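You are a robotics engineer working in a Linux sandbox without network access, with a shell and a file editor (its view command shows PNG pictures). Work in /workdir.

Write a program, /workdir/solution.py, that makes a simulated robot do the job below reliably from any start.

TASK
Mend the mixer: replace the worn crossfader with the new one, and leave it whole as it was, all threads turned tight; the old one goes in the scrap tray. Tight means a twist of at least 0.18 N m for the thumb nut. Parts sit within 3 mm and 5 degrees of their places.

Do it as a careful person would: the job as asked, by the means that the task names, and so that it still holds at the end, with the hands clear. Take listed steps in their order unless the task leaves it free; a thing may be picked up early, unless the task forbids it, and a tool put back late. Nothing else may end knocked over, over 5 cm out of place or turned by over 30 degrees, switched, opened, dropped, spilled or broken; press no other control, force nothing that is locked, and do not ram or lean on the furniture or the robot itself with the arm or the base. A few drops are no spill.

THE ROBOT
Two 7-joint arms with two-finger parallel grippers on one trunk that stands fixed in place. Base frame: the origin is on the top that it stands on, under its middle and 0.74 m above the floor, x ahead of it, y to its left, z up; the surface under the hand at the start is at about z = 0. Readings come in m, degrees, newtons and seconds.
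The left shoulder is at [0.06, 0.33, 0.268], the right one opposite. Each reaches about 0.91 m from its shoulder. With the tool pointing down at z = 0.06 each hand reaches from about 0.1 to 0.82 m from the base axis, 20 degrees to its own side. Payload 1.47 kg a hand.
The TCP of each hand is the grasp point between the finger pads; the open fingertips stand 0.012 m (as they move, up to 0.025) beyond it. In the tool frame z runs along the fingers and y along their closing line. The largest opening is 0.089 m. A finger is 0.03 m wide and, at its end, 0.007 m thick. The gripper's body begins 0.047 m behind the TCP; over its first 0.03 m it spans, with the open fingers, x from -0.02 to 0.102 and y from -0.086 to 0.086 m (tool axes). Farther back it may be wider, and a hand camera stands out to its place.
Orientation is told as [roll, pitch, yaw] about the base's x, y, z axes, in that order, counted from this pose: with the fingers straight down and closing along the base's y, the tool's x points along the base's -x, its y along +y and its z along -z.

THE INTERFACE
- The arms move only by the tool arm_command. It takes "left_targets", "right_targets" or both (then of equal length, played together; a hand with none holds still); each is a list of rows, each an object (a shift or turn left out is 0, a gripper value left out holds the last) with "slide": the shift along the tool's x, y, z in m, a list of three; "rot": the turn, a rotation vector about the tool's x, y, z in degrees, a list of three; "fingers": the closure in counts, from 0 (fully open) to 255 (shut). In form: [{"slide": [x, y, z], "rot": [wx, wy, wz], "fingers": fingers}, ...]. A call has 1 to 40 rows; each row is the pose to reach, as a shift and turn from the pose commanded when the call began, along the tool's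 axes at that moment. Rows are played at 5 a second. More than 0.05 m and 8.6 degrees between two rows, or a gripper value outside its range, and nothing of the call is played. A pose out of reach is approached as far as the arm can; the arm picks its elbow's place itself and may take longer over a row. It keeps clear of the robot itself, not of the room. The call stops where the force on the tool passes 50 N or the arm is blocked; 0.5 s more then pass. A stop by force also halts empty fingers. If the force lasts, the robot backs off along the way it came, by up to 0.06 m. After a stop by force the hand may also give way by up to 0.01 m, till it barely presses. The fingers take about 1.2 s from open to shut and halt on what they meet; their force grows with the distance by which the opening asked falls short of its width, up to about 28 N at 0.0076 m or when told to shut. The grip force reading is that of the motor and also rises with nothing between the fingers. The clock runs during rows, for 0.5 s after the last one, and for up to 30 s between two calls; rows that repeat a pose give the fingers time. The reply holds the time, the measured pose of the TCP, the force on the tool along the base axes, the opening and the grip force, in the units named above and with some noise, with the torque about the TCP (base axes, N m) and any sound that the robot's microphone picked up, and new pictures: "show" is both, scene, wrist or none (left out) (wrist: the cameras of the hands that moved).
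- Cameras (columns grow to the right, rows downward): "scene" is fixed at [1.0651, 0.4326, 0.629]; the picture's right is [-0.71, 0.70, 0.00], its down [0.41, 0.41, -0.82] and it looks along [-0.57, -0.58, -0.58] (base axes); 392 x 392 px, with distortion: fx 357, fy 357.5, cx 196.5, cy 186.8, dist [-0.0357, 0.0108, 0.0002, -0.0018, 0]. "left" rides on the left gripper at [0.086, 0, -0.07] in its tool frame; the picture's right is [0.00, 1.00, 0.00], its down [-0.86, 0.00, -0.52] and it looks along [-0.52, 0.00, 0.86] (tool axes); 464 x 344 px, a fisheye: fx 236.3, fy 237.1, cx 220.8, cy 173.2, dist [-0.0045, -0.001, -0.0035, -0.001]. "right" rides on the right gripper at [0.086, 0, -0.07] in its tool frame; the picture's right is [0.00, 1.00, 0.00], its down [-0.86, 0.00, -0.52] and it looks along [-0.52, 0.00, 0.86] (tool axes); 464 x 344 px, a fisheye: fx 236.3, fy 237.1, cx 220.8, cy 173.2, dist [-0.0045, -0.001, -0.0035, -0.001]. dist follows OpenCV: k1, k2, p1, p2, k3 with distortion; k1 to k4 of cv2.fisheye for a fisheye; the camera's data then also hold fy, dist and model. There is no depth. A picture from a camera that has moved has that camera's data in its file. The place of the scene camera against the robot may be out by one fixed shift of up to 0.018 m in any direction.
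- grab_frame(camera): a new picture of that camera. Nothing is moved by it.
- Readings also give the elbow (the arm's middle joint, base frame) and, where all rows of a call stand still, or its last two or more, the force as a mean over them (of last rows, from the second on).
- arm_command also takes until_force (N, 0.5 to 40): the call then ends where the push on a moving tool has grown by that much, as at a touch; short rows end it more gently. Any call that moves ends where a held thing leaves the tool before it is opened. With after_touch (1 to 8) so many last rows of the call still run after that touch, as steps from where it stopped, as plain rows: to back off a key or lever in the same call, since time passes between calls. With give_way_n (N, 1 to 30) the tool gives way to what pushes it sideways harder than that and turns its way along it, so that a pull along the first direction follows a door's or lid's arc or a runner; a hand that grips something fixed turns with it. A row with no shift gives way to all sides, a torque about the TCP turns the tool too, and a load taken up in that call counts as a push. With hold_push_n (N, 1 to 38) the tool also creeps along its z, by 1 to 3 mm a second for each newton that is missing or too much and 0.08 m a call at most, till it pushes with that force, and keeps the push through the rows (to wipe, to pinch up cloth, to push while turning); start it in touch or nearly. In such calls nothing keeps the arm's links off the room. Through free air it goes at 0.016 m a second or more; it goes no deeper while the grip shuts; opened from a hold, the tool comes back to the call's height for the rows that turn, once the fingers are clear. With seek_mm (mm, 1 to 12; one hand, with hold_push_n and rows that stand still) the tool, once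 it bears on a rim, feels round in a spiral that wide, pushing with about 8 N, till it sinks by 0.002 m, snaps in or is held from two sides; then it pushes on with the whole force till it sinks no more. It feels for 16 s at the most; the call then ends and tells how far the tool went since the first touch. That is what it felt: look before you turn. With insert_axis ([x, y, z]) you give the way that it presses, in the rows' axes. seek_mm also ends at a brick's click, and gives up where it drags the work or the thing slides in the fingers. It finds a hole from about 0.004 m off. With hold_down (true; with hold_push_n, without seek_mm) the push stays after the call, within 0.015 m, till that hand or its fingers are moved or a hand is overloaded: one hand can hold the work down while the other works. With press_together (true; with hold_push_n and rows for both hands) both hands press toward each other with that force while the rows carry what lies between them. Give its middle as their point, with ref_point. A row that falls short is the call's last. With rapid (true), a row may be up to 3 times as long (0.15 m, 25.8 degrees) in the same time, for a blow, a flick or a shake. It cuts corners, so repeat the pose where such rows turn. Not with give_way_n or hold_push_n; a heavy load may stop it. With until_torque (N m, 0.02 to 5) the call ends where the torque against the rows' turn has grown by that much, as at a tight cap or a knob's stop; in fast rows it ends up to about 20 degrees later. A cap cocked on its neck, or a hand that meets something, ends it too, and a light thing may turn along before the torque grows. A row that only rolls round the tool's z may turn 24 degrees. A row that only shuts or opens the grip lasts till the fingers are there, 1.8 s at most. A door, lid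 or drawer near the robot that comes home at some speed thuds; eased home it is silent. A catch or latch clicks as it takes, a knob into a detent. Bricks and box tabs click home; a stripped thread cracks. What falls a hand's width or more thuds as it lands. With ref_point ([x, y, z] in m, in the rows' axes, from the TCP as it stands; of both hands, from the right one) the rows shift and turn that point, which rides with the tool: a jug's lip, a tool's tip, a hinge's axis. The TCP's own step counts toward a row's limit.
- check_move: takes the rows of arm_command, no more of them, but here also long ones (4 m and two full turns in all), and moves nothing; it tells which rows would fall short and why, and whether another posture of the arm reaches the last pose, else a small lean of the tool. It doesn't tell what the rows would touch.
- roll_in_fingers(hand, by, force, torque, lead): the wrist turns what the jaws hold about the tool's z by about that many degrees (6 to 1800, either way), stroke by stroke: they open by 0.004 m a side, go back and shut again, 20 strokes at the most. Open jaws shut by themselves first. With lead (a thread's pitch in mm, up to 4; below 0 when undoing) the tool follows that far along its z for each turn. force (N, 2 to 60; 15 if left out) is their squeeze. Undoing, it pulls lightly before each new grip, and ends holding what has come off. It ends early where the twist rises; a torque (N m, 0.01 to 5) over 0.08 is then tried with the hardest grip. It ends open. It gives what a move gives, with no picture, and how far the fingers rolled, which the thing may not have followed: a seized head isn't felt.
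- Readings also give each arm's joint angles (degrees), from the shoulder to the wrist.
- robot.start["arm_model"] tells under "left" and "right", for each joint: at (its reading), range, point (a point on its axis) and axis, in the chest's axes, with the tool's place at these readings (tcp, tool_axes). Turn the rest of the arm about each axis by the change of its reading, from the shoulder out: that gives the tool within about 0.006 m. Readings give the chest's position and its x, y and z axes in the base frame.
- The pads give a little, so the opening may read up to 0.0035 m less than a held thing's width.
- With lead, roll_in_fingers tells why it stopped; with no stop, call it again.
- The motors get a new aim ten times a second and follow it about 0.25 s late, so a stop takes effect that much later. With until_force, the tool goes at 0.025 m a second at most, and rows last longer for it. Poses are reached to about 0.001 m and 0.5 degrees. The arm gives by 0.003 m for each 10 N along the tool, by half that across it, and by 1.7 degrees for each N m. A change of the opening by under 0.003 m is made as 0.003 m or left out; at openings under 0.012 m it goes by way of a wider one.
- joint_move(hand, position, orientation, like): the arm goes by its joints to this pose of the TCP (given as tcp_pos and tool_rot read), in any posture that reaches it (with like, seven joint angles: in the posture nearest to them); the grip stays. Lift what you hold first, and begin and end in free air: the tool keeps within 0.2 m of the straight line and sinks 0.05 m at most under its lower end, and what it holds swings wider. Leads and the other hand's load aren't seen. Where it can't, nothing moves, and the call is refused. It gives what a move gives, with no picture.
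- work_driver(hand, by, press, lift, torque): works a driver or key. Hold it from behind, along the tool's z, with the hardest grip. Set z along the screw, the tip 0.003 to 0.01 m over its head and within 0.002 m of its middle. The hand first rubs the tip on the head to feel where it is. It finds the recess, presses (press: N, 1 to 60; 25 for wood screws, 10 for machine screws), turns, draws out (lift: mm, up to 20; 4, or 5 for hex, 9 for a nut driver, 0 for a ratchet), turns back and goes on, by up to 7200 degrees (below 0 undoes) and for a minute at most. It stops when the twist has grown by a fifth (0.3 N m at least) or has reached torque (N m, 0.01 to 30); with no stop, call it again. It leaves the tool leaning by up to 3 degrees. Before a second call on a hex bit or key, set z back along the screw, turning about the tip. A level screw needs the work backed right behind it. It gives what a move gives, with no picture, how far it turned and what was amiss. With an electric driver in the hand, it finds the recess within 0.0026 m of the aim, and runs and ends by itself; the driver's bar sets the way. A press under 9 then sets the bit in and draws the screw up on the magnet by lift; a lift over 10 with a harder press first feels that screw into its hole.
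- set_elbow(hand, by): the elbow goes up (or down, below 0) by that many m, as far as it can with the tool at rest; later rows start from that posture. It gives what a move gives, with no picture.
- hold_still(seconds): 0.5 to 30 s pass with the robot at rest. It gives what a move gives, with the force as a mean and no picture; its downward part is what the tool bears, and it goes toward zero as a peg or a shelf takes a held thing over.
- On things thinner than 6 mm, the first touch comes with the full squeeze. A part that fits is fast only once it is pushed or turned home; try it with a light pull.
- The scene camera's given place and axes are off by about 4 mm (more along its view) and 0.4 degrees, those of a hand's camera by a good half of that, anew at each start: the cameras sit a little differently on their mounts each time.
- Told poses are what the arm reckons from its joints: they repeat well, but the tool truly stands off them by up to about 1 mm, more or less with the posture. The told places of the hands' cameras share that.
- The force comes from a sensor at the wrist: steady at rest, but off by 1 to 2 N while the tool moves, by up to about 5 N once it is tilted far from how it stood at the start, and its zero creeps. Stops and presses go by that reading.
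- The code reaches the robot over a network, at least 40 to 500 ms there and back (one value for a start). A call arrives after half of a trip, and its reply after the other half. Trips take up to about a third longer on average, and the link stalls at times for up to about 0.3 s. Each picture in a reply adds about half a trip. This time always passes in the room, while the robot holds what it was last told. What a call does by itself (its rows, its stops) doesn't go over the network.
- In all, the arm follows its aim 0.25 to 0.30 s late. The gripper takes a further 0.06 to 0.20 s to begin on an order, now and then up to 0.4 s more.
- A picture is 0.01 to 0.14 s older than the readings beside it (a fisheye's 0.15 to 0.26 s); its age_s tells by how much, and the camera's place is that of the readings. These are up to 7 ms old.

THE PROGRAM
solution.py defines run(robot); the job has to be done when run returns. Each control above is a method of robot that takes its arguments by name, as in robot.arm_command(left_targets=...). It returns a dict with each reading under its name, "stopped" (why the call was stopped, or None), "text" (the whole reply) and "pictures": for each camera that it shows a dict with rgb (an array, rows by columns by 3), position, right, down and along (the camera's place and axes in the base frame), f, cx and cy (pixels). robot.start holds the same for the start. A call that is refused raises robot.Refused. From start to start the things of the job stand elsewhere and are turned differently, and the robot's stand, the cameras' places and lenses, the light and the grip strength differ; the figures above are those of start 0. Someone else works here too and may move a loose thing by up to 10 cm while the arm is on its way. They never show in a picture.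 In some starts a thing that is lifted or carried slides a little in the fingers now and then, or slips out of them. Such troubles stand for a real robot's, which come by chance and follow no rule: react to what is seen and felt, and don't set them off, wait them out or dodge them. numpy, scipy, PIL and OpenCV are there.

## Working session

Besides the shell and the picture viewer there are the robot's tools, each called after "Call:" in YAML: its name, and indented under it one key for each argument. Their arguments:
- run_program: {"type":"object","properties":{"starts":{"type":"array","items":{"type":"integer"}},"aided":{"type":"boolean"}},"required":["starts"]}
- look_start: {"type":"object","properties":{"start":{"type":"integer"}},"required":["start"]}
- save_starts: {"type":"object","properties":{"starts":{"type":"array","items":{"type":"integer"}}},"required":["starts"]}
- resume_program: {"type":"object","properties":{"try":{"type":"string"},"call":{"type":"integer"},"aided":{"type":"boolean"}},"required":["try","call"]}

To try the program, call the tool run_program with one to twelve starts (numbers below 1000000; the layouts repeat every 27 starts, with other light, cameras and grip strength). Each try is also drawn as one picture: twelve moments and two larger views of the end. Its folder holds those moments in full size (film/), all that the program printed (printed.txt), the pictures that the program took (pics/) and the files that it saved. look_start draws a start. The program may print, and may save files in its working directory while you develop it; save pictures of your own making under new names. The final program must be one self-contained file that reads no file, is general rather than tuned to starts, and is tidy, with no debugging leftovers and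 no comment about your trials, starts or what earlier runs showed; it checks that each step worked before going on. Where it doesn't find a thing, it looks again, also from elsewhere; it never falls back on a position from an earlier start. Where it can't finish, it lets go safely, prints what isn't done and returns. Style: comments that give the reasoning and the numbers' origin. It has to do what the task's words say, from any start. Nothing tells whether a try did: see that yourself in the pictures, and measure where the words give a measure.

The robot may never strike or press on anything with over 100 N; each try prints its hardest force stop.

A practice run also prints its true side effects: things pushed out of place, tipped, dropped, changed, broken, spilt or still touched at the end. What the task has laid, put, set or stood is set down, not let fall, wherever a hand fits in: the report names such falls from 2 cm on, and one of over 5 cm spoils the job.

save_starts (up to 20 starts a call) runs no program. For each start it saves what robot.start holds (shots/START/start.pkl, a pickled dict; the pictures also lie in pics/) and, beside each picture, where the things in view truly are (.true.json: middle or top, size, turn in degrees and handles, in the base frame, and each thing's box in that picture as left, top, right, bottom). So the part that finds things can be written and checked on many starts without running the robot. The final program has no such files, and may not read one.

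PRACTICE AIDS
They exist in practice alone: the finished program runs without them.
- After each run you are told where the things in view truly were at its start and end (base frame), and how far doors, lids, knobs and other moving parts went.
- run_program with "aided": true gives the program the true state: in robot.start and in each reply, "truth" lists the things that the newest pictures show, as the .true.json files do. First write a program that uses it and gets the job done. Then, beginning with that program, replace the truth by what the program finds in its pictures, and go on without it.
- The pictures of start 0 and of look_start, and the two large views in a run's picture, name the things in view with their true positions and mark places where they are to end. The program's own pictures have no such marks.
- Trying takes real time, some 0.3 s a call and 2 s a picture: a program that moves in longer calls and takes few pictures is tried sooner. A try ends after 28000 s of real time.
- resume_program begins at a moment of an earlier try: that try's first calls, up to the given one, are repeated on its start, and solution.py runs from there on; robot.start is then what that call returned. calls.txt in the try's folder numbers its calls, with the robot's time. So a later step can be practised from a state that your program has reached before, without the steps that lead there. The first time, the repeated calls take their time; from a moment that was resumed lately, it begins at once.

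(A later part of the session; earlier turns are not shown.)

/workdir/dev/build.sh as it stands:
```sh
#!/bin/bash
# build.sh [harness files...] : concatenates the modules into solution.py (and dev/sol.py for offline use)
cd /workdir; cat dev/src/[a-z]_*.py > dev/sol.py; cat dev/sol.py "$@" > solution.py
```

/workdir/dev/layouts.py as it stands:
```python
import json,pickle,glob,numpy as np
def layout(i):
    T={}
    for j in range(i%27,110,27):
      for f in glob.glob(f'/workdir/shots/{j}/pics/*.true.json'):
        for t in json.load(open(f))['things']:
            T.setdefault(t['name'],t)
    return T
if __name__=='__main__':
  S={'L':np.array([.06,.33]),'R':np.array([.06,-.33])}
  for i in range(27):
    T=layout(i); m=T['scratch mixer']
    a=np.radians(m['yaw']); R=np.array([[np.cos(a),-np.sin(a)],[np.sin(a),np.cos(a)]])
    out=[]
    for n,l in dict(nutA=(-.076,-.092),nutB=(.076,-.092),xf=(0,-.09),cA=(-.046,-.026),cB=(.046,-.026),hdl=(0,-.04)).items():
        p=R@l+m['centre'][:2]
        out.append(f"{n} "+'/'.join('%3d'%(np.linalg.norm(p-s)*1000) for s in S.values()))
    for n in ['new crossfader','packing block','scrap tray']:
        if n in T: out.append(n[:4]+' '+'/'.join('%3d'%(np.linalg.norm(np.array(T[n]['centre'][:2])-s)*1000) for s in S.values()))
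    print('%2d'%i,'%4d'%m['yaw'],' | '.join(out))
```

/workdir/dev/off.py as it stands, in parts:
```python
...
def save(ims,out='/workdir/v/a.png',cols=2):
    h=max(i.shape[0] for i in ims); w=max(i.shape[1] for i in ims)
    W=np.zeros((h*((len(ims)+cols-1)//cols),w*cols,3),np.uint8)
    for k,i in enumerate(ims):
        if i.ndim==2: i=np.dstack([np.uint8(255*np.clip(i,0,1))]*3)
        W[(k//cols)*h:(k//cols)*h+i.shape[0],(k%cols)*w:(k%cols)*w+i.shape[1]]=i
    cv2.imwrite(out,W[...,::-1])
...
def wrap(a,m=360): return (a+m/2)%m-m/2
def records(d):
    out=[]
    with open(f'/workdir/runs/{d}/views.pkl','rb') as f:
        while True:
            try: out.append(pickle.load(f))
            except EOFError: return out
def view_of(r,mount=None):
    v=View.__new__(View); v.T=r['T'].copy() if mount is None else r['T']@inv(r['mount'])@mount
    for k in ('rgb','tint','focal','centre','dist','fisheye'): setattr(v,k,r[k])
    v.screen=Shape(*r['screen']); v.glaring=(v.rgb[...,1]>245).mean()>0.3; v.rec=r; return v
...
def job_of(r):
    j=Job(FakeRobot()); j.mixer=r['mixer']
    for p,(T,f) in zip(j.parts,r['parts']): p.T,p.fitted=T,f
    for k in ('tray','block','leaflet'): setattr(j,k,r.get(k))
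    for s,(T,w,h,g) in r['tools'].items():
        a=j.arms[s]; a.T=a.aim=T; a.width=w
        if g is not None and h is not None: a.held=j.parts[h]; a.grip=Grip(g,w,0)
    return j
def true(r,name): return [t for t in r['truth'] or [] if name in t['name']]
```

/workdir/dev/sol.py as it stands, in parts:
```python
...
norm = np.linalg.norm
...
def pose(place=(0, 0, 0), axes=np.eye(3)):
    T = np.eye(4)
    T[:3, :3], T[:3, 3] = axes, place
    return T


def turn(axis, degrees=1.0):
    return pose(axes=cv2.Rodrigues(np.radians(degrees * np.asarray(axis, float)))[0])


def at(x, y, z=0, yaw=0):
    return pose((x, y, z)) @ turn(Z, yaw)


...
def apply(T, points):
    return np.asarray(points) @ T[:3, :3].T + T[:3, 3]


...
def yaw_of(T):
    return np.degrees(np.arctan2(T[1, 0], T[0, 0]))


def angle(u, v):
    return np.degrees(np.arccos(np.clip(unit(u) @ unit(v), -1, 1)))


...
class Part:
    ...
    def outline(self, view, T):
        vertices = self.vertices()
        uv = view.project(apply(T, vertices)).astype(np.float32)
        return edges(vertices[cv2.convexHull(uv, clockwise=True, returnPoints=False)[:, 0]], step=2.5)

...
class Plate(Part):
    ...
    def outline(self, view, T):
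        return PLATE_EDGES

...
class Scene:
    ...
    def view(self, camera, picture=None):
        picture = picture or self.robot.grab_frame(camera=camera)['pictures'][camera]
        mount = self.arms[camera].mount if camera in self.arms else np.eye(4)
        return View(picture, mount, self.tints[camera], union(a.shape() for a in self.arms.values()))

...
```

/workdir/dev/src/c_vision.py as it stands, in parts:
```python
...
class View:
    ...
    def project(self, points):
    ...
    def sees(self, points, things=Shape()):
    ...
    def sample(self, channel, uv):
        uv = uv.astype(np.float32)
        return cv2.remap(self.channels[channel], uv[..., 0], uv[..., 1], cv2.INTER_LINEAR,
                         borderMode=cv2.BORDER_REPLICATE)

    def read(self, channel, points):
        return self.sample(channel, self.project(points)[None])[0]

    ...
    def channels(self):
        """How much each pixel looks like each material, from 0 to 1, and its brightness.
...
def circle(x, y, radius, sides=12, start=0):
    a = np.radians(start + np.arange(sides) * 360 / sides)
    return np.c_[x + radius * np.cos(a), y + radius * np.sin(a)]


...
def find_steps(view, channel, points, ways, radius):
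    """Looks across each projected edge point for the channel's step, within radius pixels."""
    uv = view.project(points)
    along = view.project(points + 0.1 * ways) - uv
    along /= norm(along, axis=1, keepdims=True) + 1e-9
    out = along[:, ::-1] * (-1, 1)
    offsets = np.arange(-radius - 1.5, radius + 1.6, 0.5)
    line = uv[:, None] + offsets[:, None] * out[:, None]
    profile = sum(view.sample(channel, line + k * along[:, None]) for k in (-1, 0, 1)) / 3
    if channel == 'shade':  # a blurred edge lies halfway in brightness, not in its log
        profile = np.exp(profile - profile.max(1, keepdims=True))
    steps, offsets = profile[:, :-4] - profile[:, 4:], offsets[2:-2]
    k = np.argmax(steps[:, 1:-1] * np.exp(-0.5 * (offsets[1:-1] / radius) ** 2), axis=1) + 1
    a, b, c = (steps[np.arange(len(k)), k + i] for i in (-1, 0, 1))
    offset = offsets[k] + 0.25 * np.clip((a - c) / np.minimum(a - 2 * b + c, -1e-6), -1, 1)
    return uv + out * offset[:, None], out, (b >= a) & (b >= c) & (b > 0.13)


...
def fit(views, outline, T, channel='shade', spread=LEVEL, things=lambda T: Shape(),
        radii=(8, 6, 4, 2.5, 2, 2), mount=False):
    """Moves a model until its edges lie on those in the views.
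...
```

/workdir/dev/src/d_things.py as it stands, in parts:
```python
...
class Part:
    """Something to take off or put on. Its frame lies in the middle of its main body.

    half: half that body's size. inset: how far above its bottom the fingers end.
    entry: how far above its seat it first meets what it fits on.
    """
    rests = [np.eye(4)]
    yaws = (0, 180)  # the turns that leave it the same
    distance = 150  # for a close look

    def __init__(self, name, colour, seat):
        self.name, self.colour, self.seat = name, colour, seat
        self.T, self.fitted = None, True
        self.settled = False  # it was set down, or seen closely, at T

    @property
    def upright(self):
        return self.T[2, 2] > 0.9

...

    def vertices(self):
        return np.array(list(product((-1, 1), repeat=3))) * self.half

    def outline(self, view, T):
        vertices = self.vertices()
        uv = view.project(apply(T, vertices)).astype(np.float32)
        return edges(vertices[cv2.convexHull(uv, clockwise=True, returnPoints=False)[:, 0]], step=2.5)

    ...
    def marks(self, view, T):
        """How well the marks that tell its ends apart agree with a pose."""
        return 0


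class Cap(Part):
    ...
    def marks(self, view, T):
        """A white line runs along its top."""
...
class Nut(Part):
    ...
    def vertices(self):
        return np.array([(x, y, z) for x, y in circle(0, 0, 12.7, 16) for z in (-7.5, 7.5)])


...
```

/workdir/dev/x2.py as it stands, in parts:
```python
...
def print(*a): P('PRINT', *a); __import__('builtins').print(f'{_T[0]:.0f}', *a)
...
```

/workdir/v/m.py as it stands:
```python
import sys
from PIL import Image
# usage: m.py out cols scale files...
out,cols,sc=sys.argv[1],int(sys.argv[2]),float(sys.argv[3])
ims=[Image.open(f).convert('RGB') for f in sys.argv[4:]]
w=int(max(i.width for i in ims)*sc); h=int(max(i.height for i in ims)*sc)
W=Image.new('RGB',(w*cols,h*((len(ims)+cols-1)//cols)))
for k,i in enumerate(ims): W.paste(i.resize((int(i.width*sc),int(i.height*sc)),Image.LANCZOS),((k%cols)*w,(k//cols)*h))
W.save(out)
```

```bash
cd /workdir; d=runs/014_start0; awk '$1>=806 && $1<=925' $d/log.txt | grep -v "TRUE scr\|picture\|sweep" | sed 's/; the commanded pose.*//' | cut -c1-175; grep -n "view " $d/log.txt | awk '$2>=580{printf "%s:%s ",$2,$4}'
```

```text
 808     #322 l 26r (710.8 128.3 126.8) (0 0 -64) F(0.2 0.3 -0.9) Tz 0.02 w24.8 j7 128   
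 808       view 40 left
 808       mixer (595.0 98.1 0.0) yaw 146.9 share 0.74 n 114 
 809     #324 l 1r (708.7 133.7 118.2) (0 -0 -63) F(0.1 -0.1 -0.4) Tz 0.01 w24.8 j7 129   
 810     #325 l 1r (709.3 133.3 116.1) (-0 -0 -63) F(-0.1 0.1 -0.8) Tz 0.01 w24.8 j7 129   
 812     #326 l 6r (709.6 133.1 111.7) (-0 -0 -63) F(0.0 -0.1 0.7) Tz 0.02 w24.8 j7 129 {'until_force': 3.5} row 4: TOUCH
 821     #327 l 5r (707.6 136.3 107.8) (0 -1 -63) F(1.0 -0.9 0.9) Tz 0.01 w24.8 j7 128 {'hold_push_n': 5, 'insert_axis': '', 'seek_mm': 4} row 5: it sank and bears again, or i
 821 > tighten left grip(w25 (-0.1 0.1 21.4) z(0.00 0.00 -1.00)) thumb nut (707.5 136.4 82.5) yaw 146.9 up (0.00 0.00 1.00) 120 390 3.90
 824     #328 l 12r (706.3 134.9 107.3) (-0 0 26) F(-0.9 -2.8 0.3) Tz 0.04 w24.8 j7 -124 {'until_torque': 0.12}  
 829     #329 l 14r (707.5 136.3 107.5) (0 -0 -63) F(0.4 -0.1 0.6) Tz 0.03 w24.8 j7 128   
 832     #330 l 12r (707.3 135.2 106.9) (-0 0 27) F(1.1 -2.3 0.2) Tz 0.03 w24.8 j7 -124 {'until_torque': 0.12}  
 838     #331 l 14r (707.4 136.6 106.3) (0 -0 -63) F(0.7 0.1 0.0) Tz 0.04 w24.8 j7 129   
 841     #332 l 12r (707.1 135.1 105.7) (-0 0 27) F(0.3 -2.7 0.1) Tz 0.02 w24.8 j7 -124 {'until_torque': 0.12}  
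 846     #333 l 14r (707.4 136.5 106.4) (0 -0 -63) F(-1.3 0.0 0.6) Tz 0.04 w24.8 j7 128   
 853     #334 l 34r (707.0 135.0 106.1) (-0 0 27) F(1.0 -2.8 0.2) Tz 0.03 w24.8 j7 -124 {'until_torque': 0.12}  
 858     #335 l 14r (707.3 136.7 104.9) (0 -0 -63) F(1.1 1.5 0.2) Tz 0.05 w24.8 j7 128   
 866     #336 l 34r (706.9 134.8 104.4) (-0 0 27) F(-3.7 -2.0 0.3) Tz 0.04 w24.8 j7 -124 {'until_torque': 0.12}  
 871     #337 l 14r (708.0 135.7 104.6) (0 -0 -63) F(0.0 0.0 0.3) Tz 0.03 w24.8 j7 128   
 879     #338 l 34r (707.9 135.4 104.1) (-0 -0 27) F(2.3 -2.5 0.1) Tz 0.03 w24.8 j7 -124 {'until_torque': 0.12}  
 884     #339 l 14r (707.8 136.1 104.5) (0 -0 -63) F(0.0 0.0 0.3) Tz 0.01 w24.8 j7 127   
 892     #340 l 34r (707.6 135.2 104.0) (-0 0 27) F(1.7 -2.4 0.2) Tz 0.04 w24.8 j7 -124 {'until_torque': 0.12}  
 896     #341 l 14r (707.5 135.9 103.3) (0 -0 -63) F(-0.7 0.5 0.4) Tz 0.03 w24.8 j7 128   
 904     #342 l 34r (707.6 135.1 102.8) (0 0 27) F(1.9 -2.2 0.0) Tz 0.14 w24.8 j7 -124 {'until_torque': 0.12}  
 904 ! tighten Trouble the nut does not tighten
 904 ! screw_on Trouble the nut does not tighten
 904 PRINT Trying again: the nut does not tighten
 904 > recover
 905     #343 l 1r (707.6 136.5 102.8) (-0 0 27) F(0.2 -0.1 0.0) Tz 0.00 w38.7 j7 -124   
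 907     #344 l 3r (707.6 136.3 132.6) (-0 0 27) F(0.0 -0.1 -0.1) Tz 0.01 w38.7 j7 -125   
 907 > screw_on thumb nut
 907 > fetch thumb nut function
 907 > find thumb nut left (707.5 136.4 103.2) yaw -3.1 up (0.00 0.00 -1.00)
 912     #345 l 21r (654.1 139.2 159.3) (-0 0 177) F(0.0 0.1 0.4) Tz 0.01 w38.7 j7 19   
 912       view 41 left
 912       recognise thumb nut 0 starts 0.00 None
 912       TRUE thumb nut (708 136 82) -79.0 0
 912       TRUE thumb nut (621 500 8) -40.0 0
 912       recognise thumb nut 16 starts 0.57 (705.5 135.1 82.5) yaw 15.2 up (0.00 0.00 1.00)
 912       TRUE thumb nut (708 136 82) -79.0 0
 912       TRUE thumb nut (621 500 8) -40.0 0
 915     #347 l 7r (724.8 136.5 312.6) (0 15 -180) F(-0.2 -0.2 0.1) Tz 0.02 w38.7 j7 21   
 915       view 42 left
 918     #349 l 7r (647.9 135.4 160.8) (0 0 177) F(0.1 -0.1 0.2) Tz 0.02 w38.7 j7 19   
 918       view 43 left
 918       recognise thumb nut 0 starts 0.00 None
 918       TRUE thumb nut (708 136 82) -79.0 0
 918       TRUE thumb nut (621 500 8) -40.0 0
 918       recognise thumb nut 16 starts 0.64 (706.1 135.4 82.5) yaw 6.0 up (0.00 0.00 1.00)
 918       TRUE thumb nut (708 136 82) -79.0 0
 918       TRUE thumb nut (621 500 8) -40.0 0
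 920     #351 l 1r (661.7 137.5 161.5) (0 0 177) F(0.2 0.0 -0.1) Tz 0.01 w38.7 j7 18   
 920       view 44 left
 920       recognise thumb nut 0 starts 0.00 None
 920       TRUE thumb nut (708 136 82) -79.0 0
 920       TRUE thumb nut (621 500 8) -40.0 0
 920       recognise thumb nut 16 starts 0.54 (705.4 135.5 82.5) yaw 17.4 up (0.00 0.00 1.00)
 920       TRUE thumb nut (708 136 82) -79.0 0
 920       TRUE thumb nut (621 500 8) -40.0 0
 920 > overview
 925     #353 l 15r (429.3 380.6 378.9) (0 22 170) F(0.5 0.0 0.1) Tz 0.01 w38.7 j7 -20   
592:27 636:28 636:29 653:30 658:31 670:32 682:33 698:34 726:35 741:36 770:37 773:38 784:39 808:40 912:41 915:42 918:43 920:44 927:45 930:46 930:47 937:48 941:49 951:50 
```

```bash
cd /workdir; cat >> dev/off.py <<'E'
def crop(v,P,half=50,sc=3,ch=None,pts=None):
    u=v.project(np.array([P]))[0]; M=np.float32([[sc,0,sc*(half-u[0])],[0,sc,sc*(half-u[1])]])
    src=(255*(v.rgb/255.)**.7).astype(np.uint8) if ch is None else np.dstack([np.uint8(255*np.clip(v.channels[ch],0,1))]*3)
    im=cv2.warpAffine(src,M,(2*half*sc,)*2,flags=cv2.INTER_CUBIC)
    if pts is not None:
        for a,b in v.project(pts)@M[:,:2].T+M[:,2]: cv2.circle(im,(int(a*16),int(b*16)),16,(255,0,255),-1,cv2.LINE_AA,4)
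    return im
E
cat > v/t5.py <<'E'
import sys; sys.path.insert(0,'/workdir/dev')
from off import *
R=records('014_start0'); ims=[]
for r in R:
    if int(r['t']+.5) in (682,726,770,784):
        v=view_of(r); j=job_of(r); t=min(true(r,'nut'),key=lambda t:t['centre'][1]); T=pose(np.multiply(t['centre'],1000)); n=j.nuts[0]
        T,share,c,_=fit([v],n.outline,T,'brass',(6,6,0,0,0,25),radii=(6,4,2.5,2)); print(r['t'],T[:3,3],share,c)
        P=apply(T,n.outline(v,T)[:,:3]); ims+=[crop(v,T[:3,3],35,4,pts=P),crop(v,T[:3,3],35,4,'brass',pts=P)]
save(ims,cols=4)
E
python3 v/t5.py
```

```text
682.4 [ 510.50600653 -109.05650454    8.        ] 0.75 21
726.4 [711.45226416 125.97073319  87.        ] 0.4642857142857143 13
769.7 [ 501.83022855 -103.8383142     8.        ] 0.6785714285714286 19
783.9 [ 503.15584807 -105.85530388    8.        ] 0.8571428571428571 24
```

View /workdir/v/a.png

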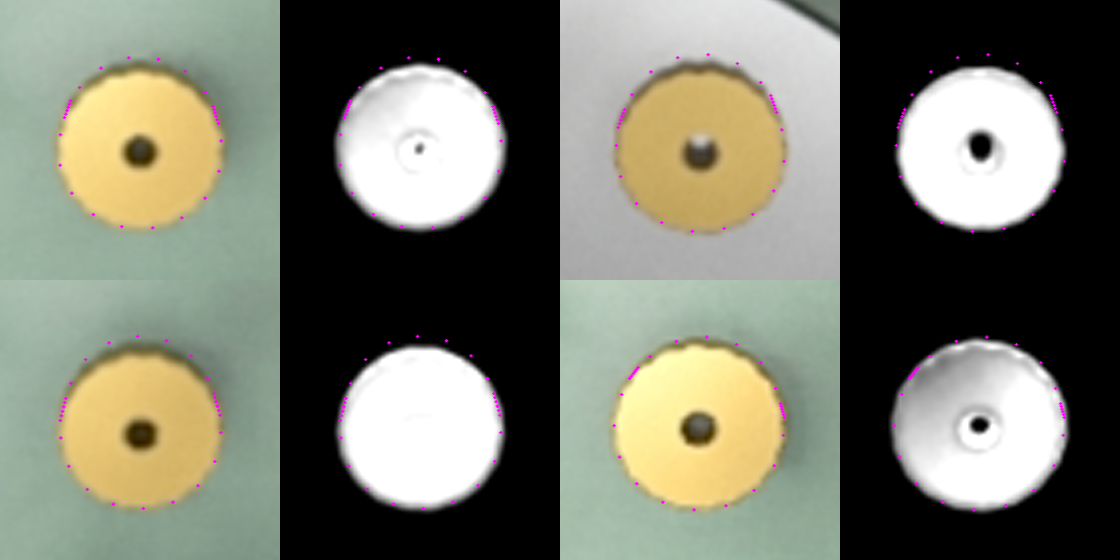

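```bash
cd /workdir; d=runs/014_start0; grep -A1 "  mixer (" $d/log.txt | awk '$1>=630' | cut -c1-80 | paste - - | cut -c1-150; cat > v/t5.py <<'E'
import sys; sys.path.insert(0,'/workdir/dev')
from off import *
R=records('014_start0'); ims=[]
for k,r in enumerate(R):
    v=view_of(r)
    if not v.fisheye: continue
    for t in true(r,'nut'):
        P=np.multiply(t['centre'],1000); d=v.T[:3,3]-P
        if v.sees(P[None])[0] and norm(d)<260 and angle(d,Z)>42: ims.append((norm(d),k,angle(d,Z),crop(v,P,28,5)))
ims.sort(key=lambda x:x[0]); print([(round(a),b,round(c)) for a,b,c,_ in ims[:8]])
save([i[3] for i in ims[:8]],cols=4)
E
python3 v/t5.py
```

```text
 636       mixer (596.3 93.7 0.0) yaw 144.7 share 0.72 n 104 	 636       TRUE scratch mixer (598 94 45) 144.0 0
 653       mixer (596.0 93.2 0.0) yaw 144.7 share 0.73 n 154 	 653       TRUE scratch mixer (598 94 45) 144.0 0
 698       mixer (597.6 93.5 0.0) yaw 144.7 share 0.71 n 111 	 698       TRUE scratch mixer (598 94 45) 144.0 0
 741       mixer (596.4 95.3 0.0) yaw 145.6 share 0.68 n 106 	 741       TRUE scratch mixer (596 97 45) 145.0 0
 808       mixer (595.0 98.1 0.0) yaw 146.9 share 0.74 n 114 	 808       TRUE scratch mixer (595 99 45) 147.0 0
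[(189, 17, 46), (211, 13, 52)]
```

View /workdir/v/a.png

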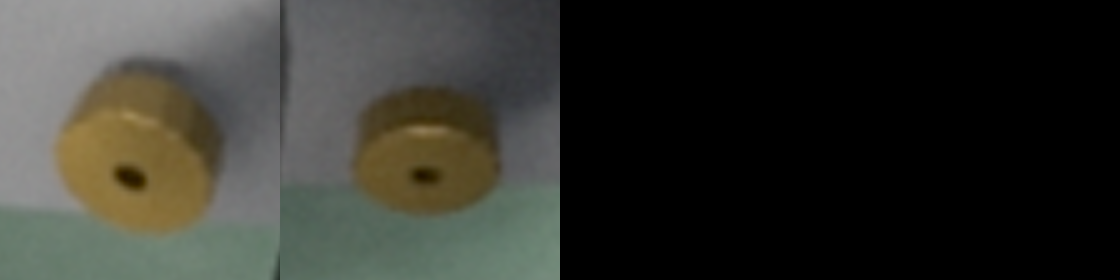

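```bash
cd /workdir; cat > v/t5.py <<'E'
import sys; sys.path.insert(0,'/workdir/dev')
from off import *
R=records('014_start0'); C=[]
for k,r in enumerate(R):
    v=view_of(r)
    if not v.fisheye or r['cam']!='left' or k<9: continue
    j=job_of(r)
    for t in true(r,'nut'):
        P=np.multiply(t['centre'],1000); d=v.T[:3,3]-P; P[2]={8:7.5,82:82.5}.get(round(P[2]),P[2])
        if v.sees(P[None])[0] and norm(d)<230 and not any(a.held for a in j.arms.values()): C.append((v,pose(P),j.nuts[0],angle(d,Z)))
print(len(C),sorted(round(c[3]) for c in C))
for rad in (12.4,12.7,13):
  for lo in (-7.5,-5.5,-4.5,-3.5,-2.5):
    out=[]
    for v,T,n,_ in C:
        n.vertices=lambda:np.array([(x, y, z) for x, y in circle(0, 0, rad, 24) for z in (lo, 7.5)])
        F,share,c,_=fit([v],n.outline,T,'brass',(6,6,0,0,0,0),radii=(6,4,2.5,2)); out.append((share,*(F-T)[:2,3]))
    print(rad,lo,np.mean(out,0).round(2),np.std(out,0).round(2),np.min(out,0)[0].round(2))
E
python3 v/t5.py
```

```text
18 [6, 11, 12, 12, 12, 13, 14, 14, 16, 17, 17, 32, 32, 34, 34, 35, 46, 52]
12.4 -7.5 [ 0.52 -0.31  0.08] [0.1  0.62 1.44] 0.36
12.4 -5.5 [ 0.54 -0.63  0.68] [0.08 1.22 1.49] 0.38
12.4 -4.5 [ 0.55 -0.68  0.99] [0.08 1.13 1.4 ] 0.44
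12.4 -3.5 [ 0.58 -0.66  0.72] [0.07 0.91 1.12] 0.44
12.4 -2.5 [ 0.55 -0.68  0.28] [0.09 0.65 0.86] 0.38
12.7 -7.5 [ 0.45 -0.61 -0.2 ] [0.15 1.07 1.28] 0.28
12.7 -5.5 [ 0.48 -1.25 -0.05] [0.13 1.33 1.33] 0.26
12.7 -4.5 [ 0.49 -1.06  0.4 ] [0.12 1.18 1.42] 0.28
12.7 -3.5 [ 0.5  -1.02  0.6 ] [0.14 1.19 1.21] 0.19
12.7 -2.5 [ 0.5  -0.79  0.49] [0.15 0.9  1.15] 0.28
13 -7.5 [ 0.43 -0.55  0.12] [0.13 1.51 1.77] 0.25
13 -5.5 [ 0.44 -0.72  0.45] [0.13 1.5  1.67] 0.24
13 -4.5 [ 0.43 -0.91  0.41] [0.12 1.58 1.56] 0.28
13 -3.5 [ 0.4  -0.77  0.65] [0.13 1.16 1.39] 0.25
13 -2.5 [ 0.42 -0.4   1.07] [0.11 1.13 0.96] 0.28
```

```bash
cd /workdir; cat >> v/t5.py <<'E'
ims=[]
for v,T,n,a in sorted(C,key=lambda c:c[3])[::2][:8]:
    n.vertices=lambda:np.array([(x, y, z) for x, y in circle(0, 0, 12.4, 24) for z in (-3.5, 7.5)])
    F,share,c,_=fit([v],n.outline,T,'brass',(6,6,0,0,0,0),radii=(6,4,2.5,2))
    o=n.outline(v,F); uv,out,good=find_steps(v,'brass',apply(F,o[:,:3]),o[:,3:],3); e=((uv-v.project(apply(F,o[:,:3])))*out).sum(1)
    print(round(a),round(norm(v.T[:3,3]-F[:3,3])),share,good.mean(),np.median(e).round(2),e.round(1)[::3])
    ims.append(crop(v,F[:3,3],28,5,pts=apply(F,o[:,:3])))
save(ims,cols=4)
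E
python3 v/t5.py | tail -8
```

```text
6 130 0.625 0.90625 -0.3 [-0.7 -0.9 -1.2 -0.7 -0.4  0.3 -0.1 -0.2 -0.2 -0.2 -0.4]
12 184 0.59375 0.78125 -0.35 [-2.2 -2.  -0.9 -0.3  0.1  0.   0.1 -0.3 -0.4 -1.2 -2.2]
12 184 0.65625 0.84375 -0.38 [-2.1 -1.7 -0.7 -0.2  0.   0.  -0.  -0.2 -0.4 -1.  -1.7]
14 154 0.625 0.75 0.39 [ 0.3 -0.  -0.1  0.2  1.7  1.2  0.5 -0.1  0.1  0.7  0.9]
16 157 0.65625 0.8125 -0.2 [-1.  -2.1 -2.1 -1.6 -0.1  0.1 -0.  -0.2 -0.2  0.4 -0.3]
17 159 0.625 0.84375 -0.6 [-0.6 -0.9 -0.9 -0.4  0.1 -0.2 -1.  -1.7 -1.2 -0.1 -0.2]
32 214 0.53125 0.78125 -0.52 [-0.5 -0.1 -0.7 -2.6 -3.2 -2.7 -1.2 -0.  -0.7  0.3  0.4]
34 157 0.5 0.65625 -0.58 [-0.   0.   0.1 -0.2 -1.2 -3.2 -2.7 -2.7 -2.2 -0.4 -0.2]
```

View /workdir/v/a.png

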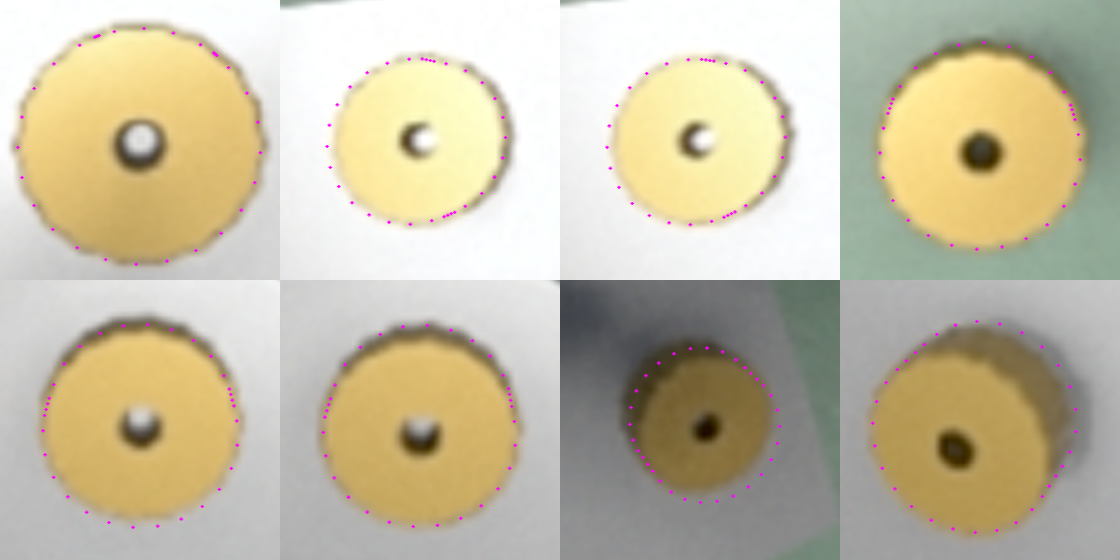

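```bash
cd /workdir; python3 - <<'E'
p='dev/src/c_vision.py'; s=open(p).read()
s=s.replace('''    profile = sum(view.sample(channel, line + k * along[:, None]) for k in (-1, 0, 1)) / 3
    if channel == 'shade':  # a blurred edge lies halfway in brightness, not in its log
        profile = np.exp(profile - profile.max(1, keepdims=True))
''','''    profile, shade = (sum(view.sample(name, line + k * along[:, None]) for k in (-1, 0, 1)) / 3
                      for name in (channel, 'shade'))
    if channel == 'shade':  # a blurred edge lies halfway in brightness, not in its log
        profile = np.exp(shade - shade.max(1, keepdims=True))
    elif channel != 'black':  # a part's lit top stands out against its own darker sides too
        lit = profile * np.exp(shade)
        profile = lit / (lit.max(1, keepdims=True) + 1e-6) * profile.max(1, keepdims=True)
''')
open(p,'w').write(s)
p='dev/src/d_things.py'; s=open(p).read()
s=s.replace('''        vertices = self.vertices()
        uv =''','''        """The rim of its top face; of a black or a round-backed part, its whole outline."""
        vertices = self.vertices()
        height = vertices @ T[2, :3]
        top = height > height.max() - 2
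        if self.colour != 'black' and top.mean() > 0.4:
            vertices = vertices[top]
        uv =''')
s=s.replace("circle(0, 0, 12.7, 16) for z","circle(0, 0, 12.5, 24) for z")
open(p,'w').write(s)
E
dev/build.sh; cat > v/t5.py <<'E'
import sys; sys.path.insert(0,'/workdir/dev')
from off import *
C=[]
for d in sys.argv[2:]:
  for k,r in enumerate(records(d)):
    v=view_of(r)
    if not v.fisheye or np.allclose(r['mount'],np.eye(4)): continue
    j=job_of(r)
    if any(a.held for a in j.arms.values()): continue
    for t in true(r,sys.argv[1]):
        P=np.multiply(t['centre'],1000); dd=v.T[:3,3]-P; part=[p for p in j.parts if p.name==t['name']][0]
        if 'crossfader'==t['name'][-10:]:
            if t['tilt']>45: T=at(*P[:2],9 if P[2]<11 else P[2],t['yaw'])@turn(X,90)@pose(Z*-6)
            else: T=at(*P[:2],57,t['yaw'])
        else: T=at(*P[:2],part.half[2]+(75 if 'nut' in t['name'] else 78)*(P[2]>50),t['yaw'])
        if v.sees(P[None])[0] and norm(dd)<230 and angle(dd,Z)<30: C.append((v,T,part,angle(dd,Z),d,k))
ims=[];out=[]
for v,T,n,a,d,k in C:
    F,share,c,_=fit([v],n.outline,T,n.colour,(6,6,0,0,0,25),radii=(6,4,2.5,2))
    o=n.outline(v,F); uv,nn,good=find_steps(v,n.colour,apply(F,o[:,:3]),o[:,3:]@F[:3,:3].T,3); e=((uv-v.project(apply(F,o[:,:3])))*nn).sum(1)
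    out.append((share,n.marks(v,F),*(F-T)[:2,3],wrap(yaw_of(F)-yaw_of(T)),np.median(e)))
    ims.append((share,crop(v,F[:3,3],28 if n.half[0]<20 else 70,5 if n.half[0]<20 else 2,pts=apply(F,o[:,:3]))))
out=np.array(out); print(sys.argv[1],len(C),'share marks dx dy dyaw bias: mean',out.mean(0).round(2),'std',out.std(0).round(2),'shares',np.sort(out[:,0])[:12].round(2))
save([i for _,i in sorted(ims,key=lambda x:x[0])[:10]],cols=5)
E
for n in "new cross" "worn cross" "crossfader cap" "channel" nut; do python3 v/t5.py "$n" 014_start0; done
```

```text
new cross 2 share marks dx dy dyaw bias: mean [ 0.57  0.16 -0.29 -1.09 -1.38  0.63] std [0.06 0.15 0.79 0.01 1.95 0.23] shares [0.51 0.64]
worn cross 10 share marks dx dy dyaw bias: mean [ 0.09  0.27 -0.16 -0.12 -0.26 -2.69] std [0.25 0.09 0.35 0.24 0.9  0.93] shares [0.   0.   0.   0.   0.   0.   0.   0.   0.11 0.84]
crossfader cap 1 share marks dx dy dyaw bias: mean [ 0.42 -0.15  3.77 -0.19 -6.02 -0.3 ] std [0. 0. 0. 0. 0. 0.] shares [0.42]
channel 2 share marks dx dy dyaw bias: mean [ 0.42  0.3  -0.47  0.31  8.24 -0.87] std [0.03 0.   0.51 0.33 1.11 0.3 ] shares [0.39 0.45]
nut 12 share marks dx dy dyaw bias: mean [ 0.78  0.   -0.44 -0.45  1.23 -0.15] std [0.13 0.   0.51 0.7  2.44 0.42] shares [0.5  0.58 0.62 0.75 0.79 0.83 0.83 0.83 0.88 0.88 0.88 0.96]
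```

```bash
cd /workdir; sed -i 's/norm(dd)<230 and angle(dd,Z)<30/norm(dd)<260 and angle(dd,Z)<38/' v/t5.py; python3 v/t5.py "cap" 014_start0; cp v/a.png v/b.png;  python3 v/t5.py "new cross" 014_start0; python3 v/m.py v/c.png 1 1 v/b.png v/a.png
```

```text
cap 11 share marks dx dy dyaw bias: mean [ 0.55  0.22 -0.24  0.27  2.16 -0.41] std [0.15 0.17 2.24 0.61 4.5  0.48] shares [0.34 0.39 0.42 0.42 0.45 0.53 0.63 0.68 0.71 0.73 0.75]
new cross 7 share marks dx dy dyaw bias: mean [ 0.24  0.24  1.56  2.09 -0.51 -1.96] std [0.22 0.1  1.59 2.48 1.34 1.65] shares [0.   0.07 0.14 0.18 0.18 0.51 0.64]
```

View /workdir/v/c.png

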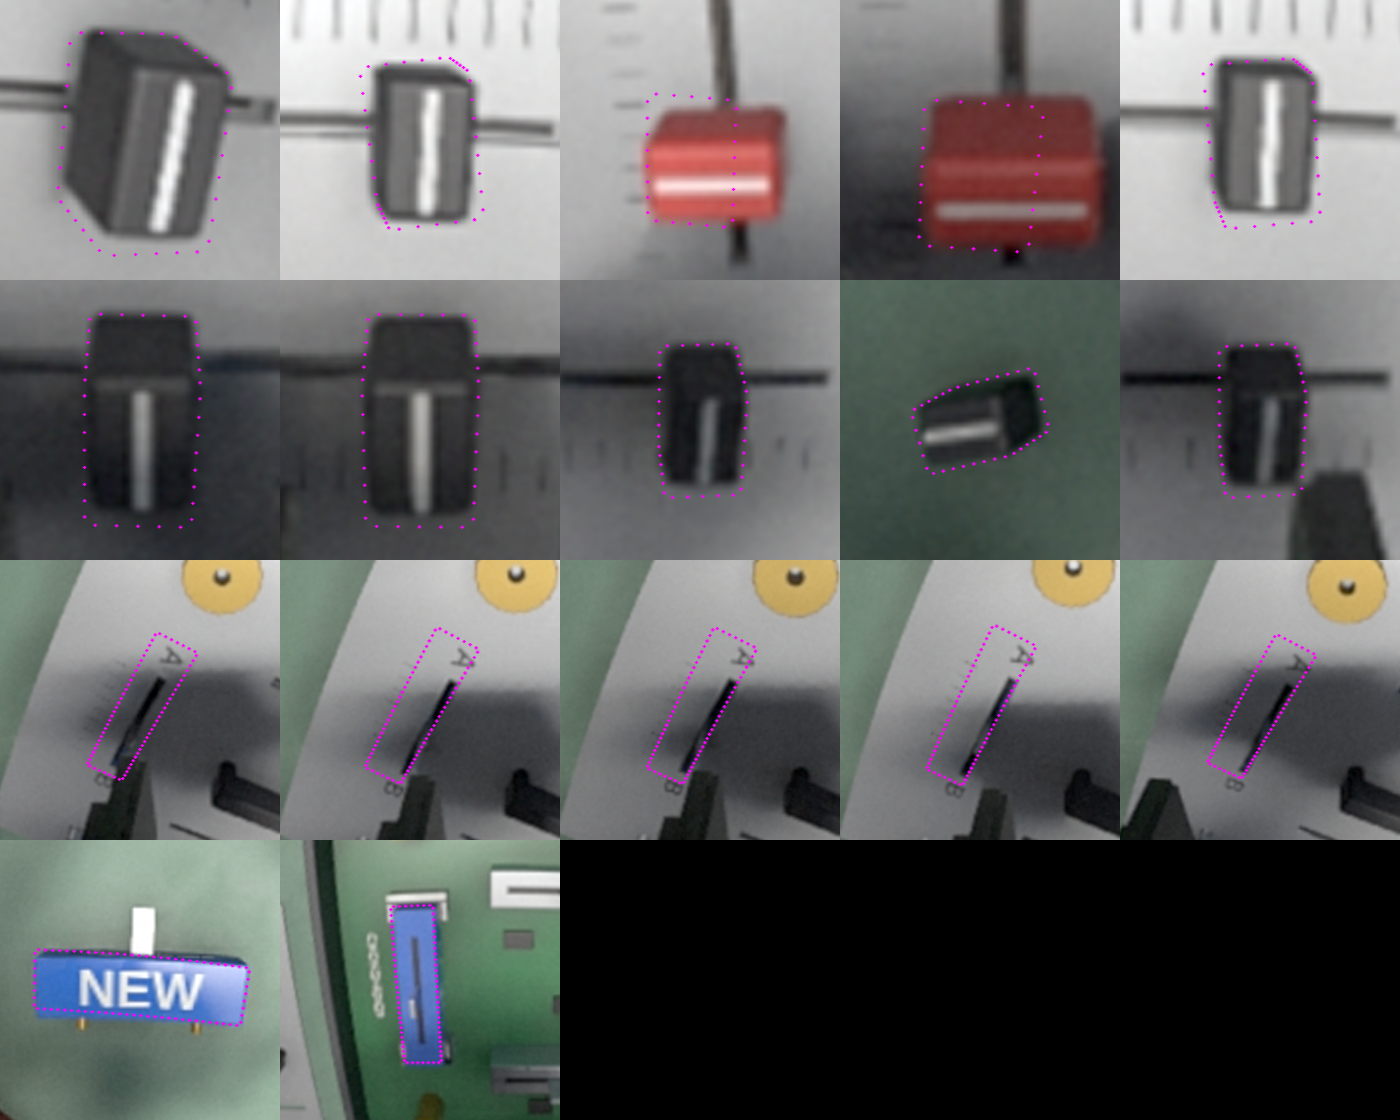

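```bash
cd /workdir; python3 - <<'E'
p='dev/src/c_vision.py'; s=open(p).read()
s=s.replace("    elif channel != 'black':  # a part's lit top stands out against its own darker sides too","    elif channel == 'brass':  # a nut's side is too dark to have a colour, so its lit top is used")
open(p,'w').write(s)
p='dev/src/d_things.py'; s=open(p).read()
a=s.index('        """The rim of its top face;'); b=s.index("        uv = view.project(apply(T, vertices))")
s=s[:a]+"        vertices = self.vertices(T)\n"+s[b:]
s=s.replace('''    def vertices(self):
        return np.array(list(product((-1, 1), repeat=3))) * self.half
''','''    def vertices(self, T):
        return np.array(list(product((-1, 1), repeat=3))) * (self.half - self.rounding)
''')
s=s.replace('''    def vertices(self):
        return np.array([(x, y, z) for x, y in circle(0, 0, 12.5, 24) for z in (-7.5, 7.5)])
''','''    def vertices(self, T):
        faces = (7.5,) if T[2, 2] > 0.9 else (-7.5, 7.5)
        return np.array([(x, y, z) for x, y in circle(0, 0, 12.5, 24) for z in faces])
''')
s=s.replace("    distance = 150  # for a close look\n","    distance = 150  # for a close look\n    rounding = 0  # how much smaller its outline looks than its box\n")
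open(p,'w').write(s)
s=open('v/t5.py').read()
s=s.replace("*(P[2]>50),t['yaw'])","*(P[2]>50),t['yaw']+90*(part.colour=='red'))")
s=s.replace("ims=[];out=[]","import os; exec(os.environ.get('X',''))\nims=[];out=[]")
open('v/t5.py','w').write(s)
E
dev/build.sh; for r in 0 0.5 "(0.8,0.5,0.5)" "(0.8,0.5,1)" "(1,0.5,1.5)" "(0.5,0.3,1.5)" "(1,0.7,1)"; do X="Cap.rounding=$r" python3 v/t5.py "cap" 014_start0; done; python3 v/t5.py nut 014_start0;  X="Cap.rounding=(.8,.5,1)" python3 v/t5.py "cap" 014_start0
```

```text
cap 11 share marks dx dy dyaw bias: mean [ 0.58  0.3  -1.34  0.3   2.16 -0.53] std [0.14 0.   0.53 0.61 4.79 0.41] shares [0.34 0.39 0.45 0.5  0.53 0.61 0.63 0.68 0.71 0.73 0.75]
cap 11 share marks dx dy dyaw bias: mean [ 0.72  0.3  -0.76 -0.01  0.46 -0.02] std [0.14 0.   0.49 0.52 1.04 0.33] shares [0.34 0.61 0.66 0.71 0.76 0.77 0.79 0.79 0.82 0.84 0.88]
cap 11 share marks dx dy dyaw bias: mean [ 0.76  0.3  -0.62 -0.04  0.3   0.03] std [0.17 0.   0.48 0.49 0.87 0.24] shares [0.47 0.5  0.53 0.77 0.79 0.82 0.87 0.89 0.89 0.89 0.92]
cap 11 share marks dx dy dyaw bias: mean [ 0.75  0.3  -0.56 -0.07  0.01  0.19] std [0.16 0.   0.46 0.49 1.21 0.32] shares [0.42 0.5  0.55 0.82 0.83 0.84 0.84 0.84 0.87 0.87 0.88]
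cap 11 share marks dx dy dyaw bias: mean [ 0.68  0.3  -0.38 -0.21 -0.45  0.35] std [0.18 0.   0.5  0.5  1.39 0.35] shares [0.28 0.47 0.5  0.64 0.75 0.75 0.78 0.8  0.81 0.83 0.86]
cap 11 share marks dx dy dyaw bias: mean [ 0.71  0.3  -0.68 -0.1   0.83  0.12] std [0.15 0.   0.51 0.52 0.94 0.37] shares [0.42 0.44 0.64 0.7  0.72 0.75 0.75 0.78 0.81 0.83 0.93]
cap 11 share marks dx dy dyaw bias: mean [ 0.71  0.3  -0.46 -0.08 -0.65  0.39] std [0.17 0.01 0.46 0.54 1.5  0.33] shares [0.42 0.45 0.47 0.71 0.74 0.79 0.8  0.84 0.84 0.88 0.89]
nut 18 share marks dx dy dyaw bias: mean [ 0.76  0.   -0.46 -0.54  1.25 -0.13] std [0.12 0.   0.43 0.76 3.67 0.36] shares [0.5  0.58 0.62 0.62 0.71 0.71 0.75 0.79 0.79 0.79 0.79 0.83]
cap 11 share marks dx dy dyaw bias: mean [ 0.75  0.3  -0.56 -0.07  0.01  0.19] std [0.16 0.   0.46 0.49 1.21 0.32] shares [0.42 0.5  0.55 0.82 0.83 0.84 0.84 0.84 0.87 0.87 0.88]
```

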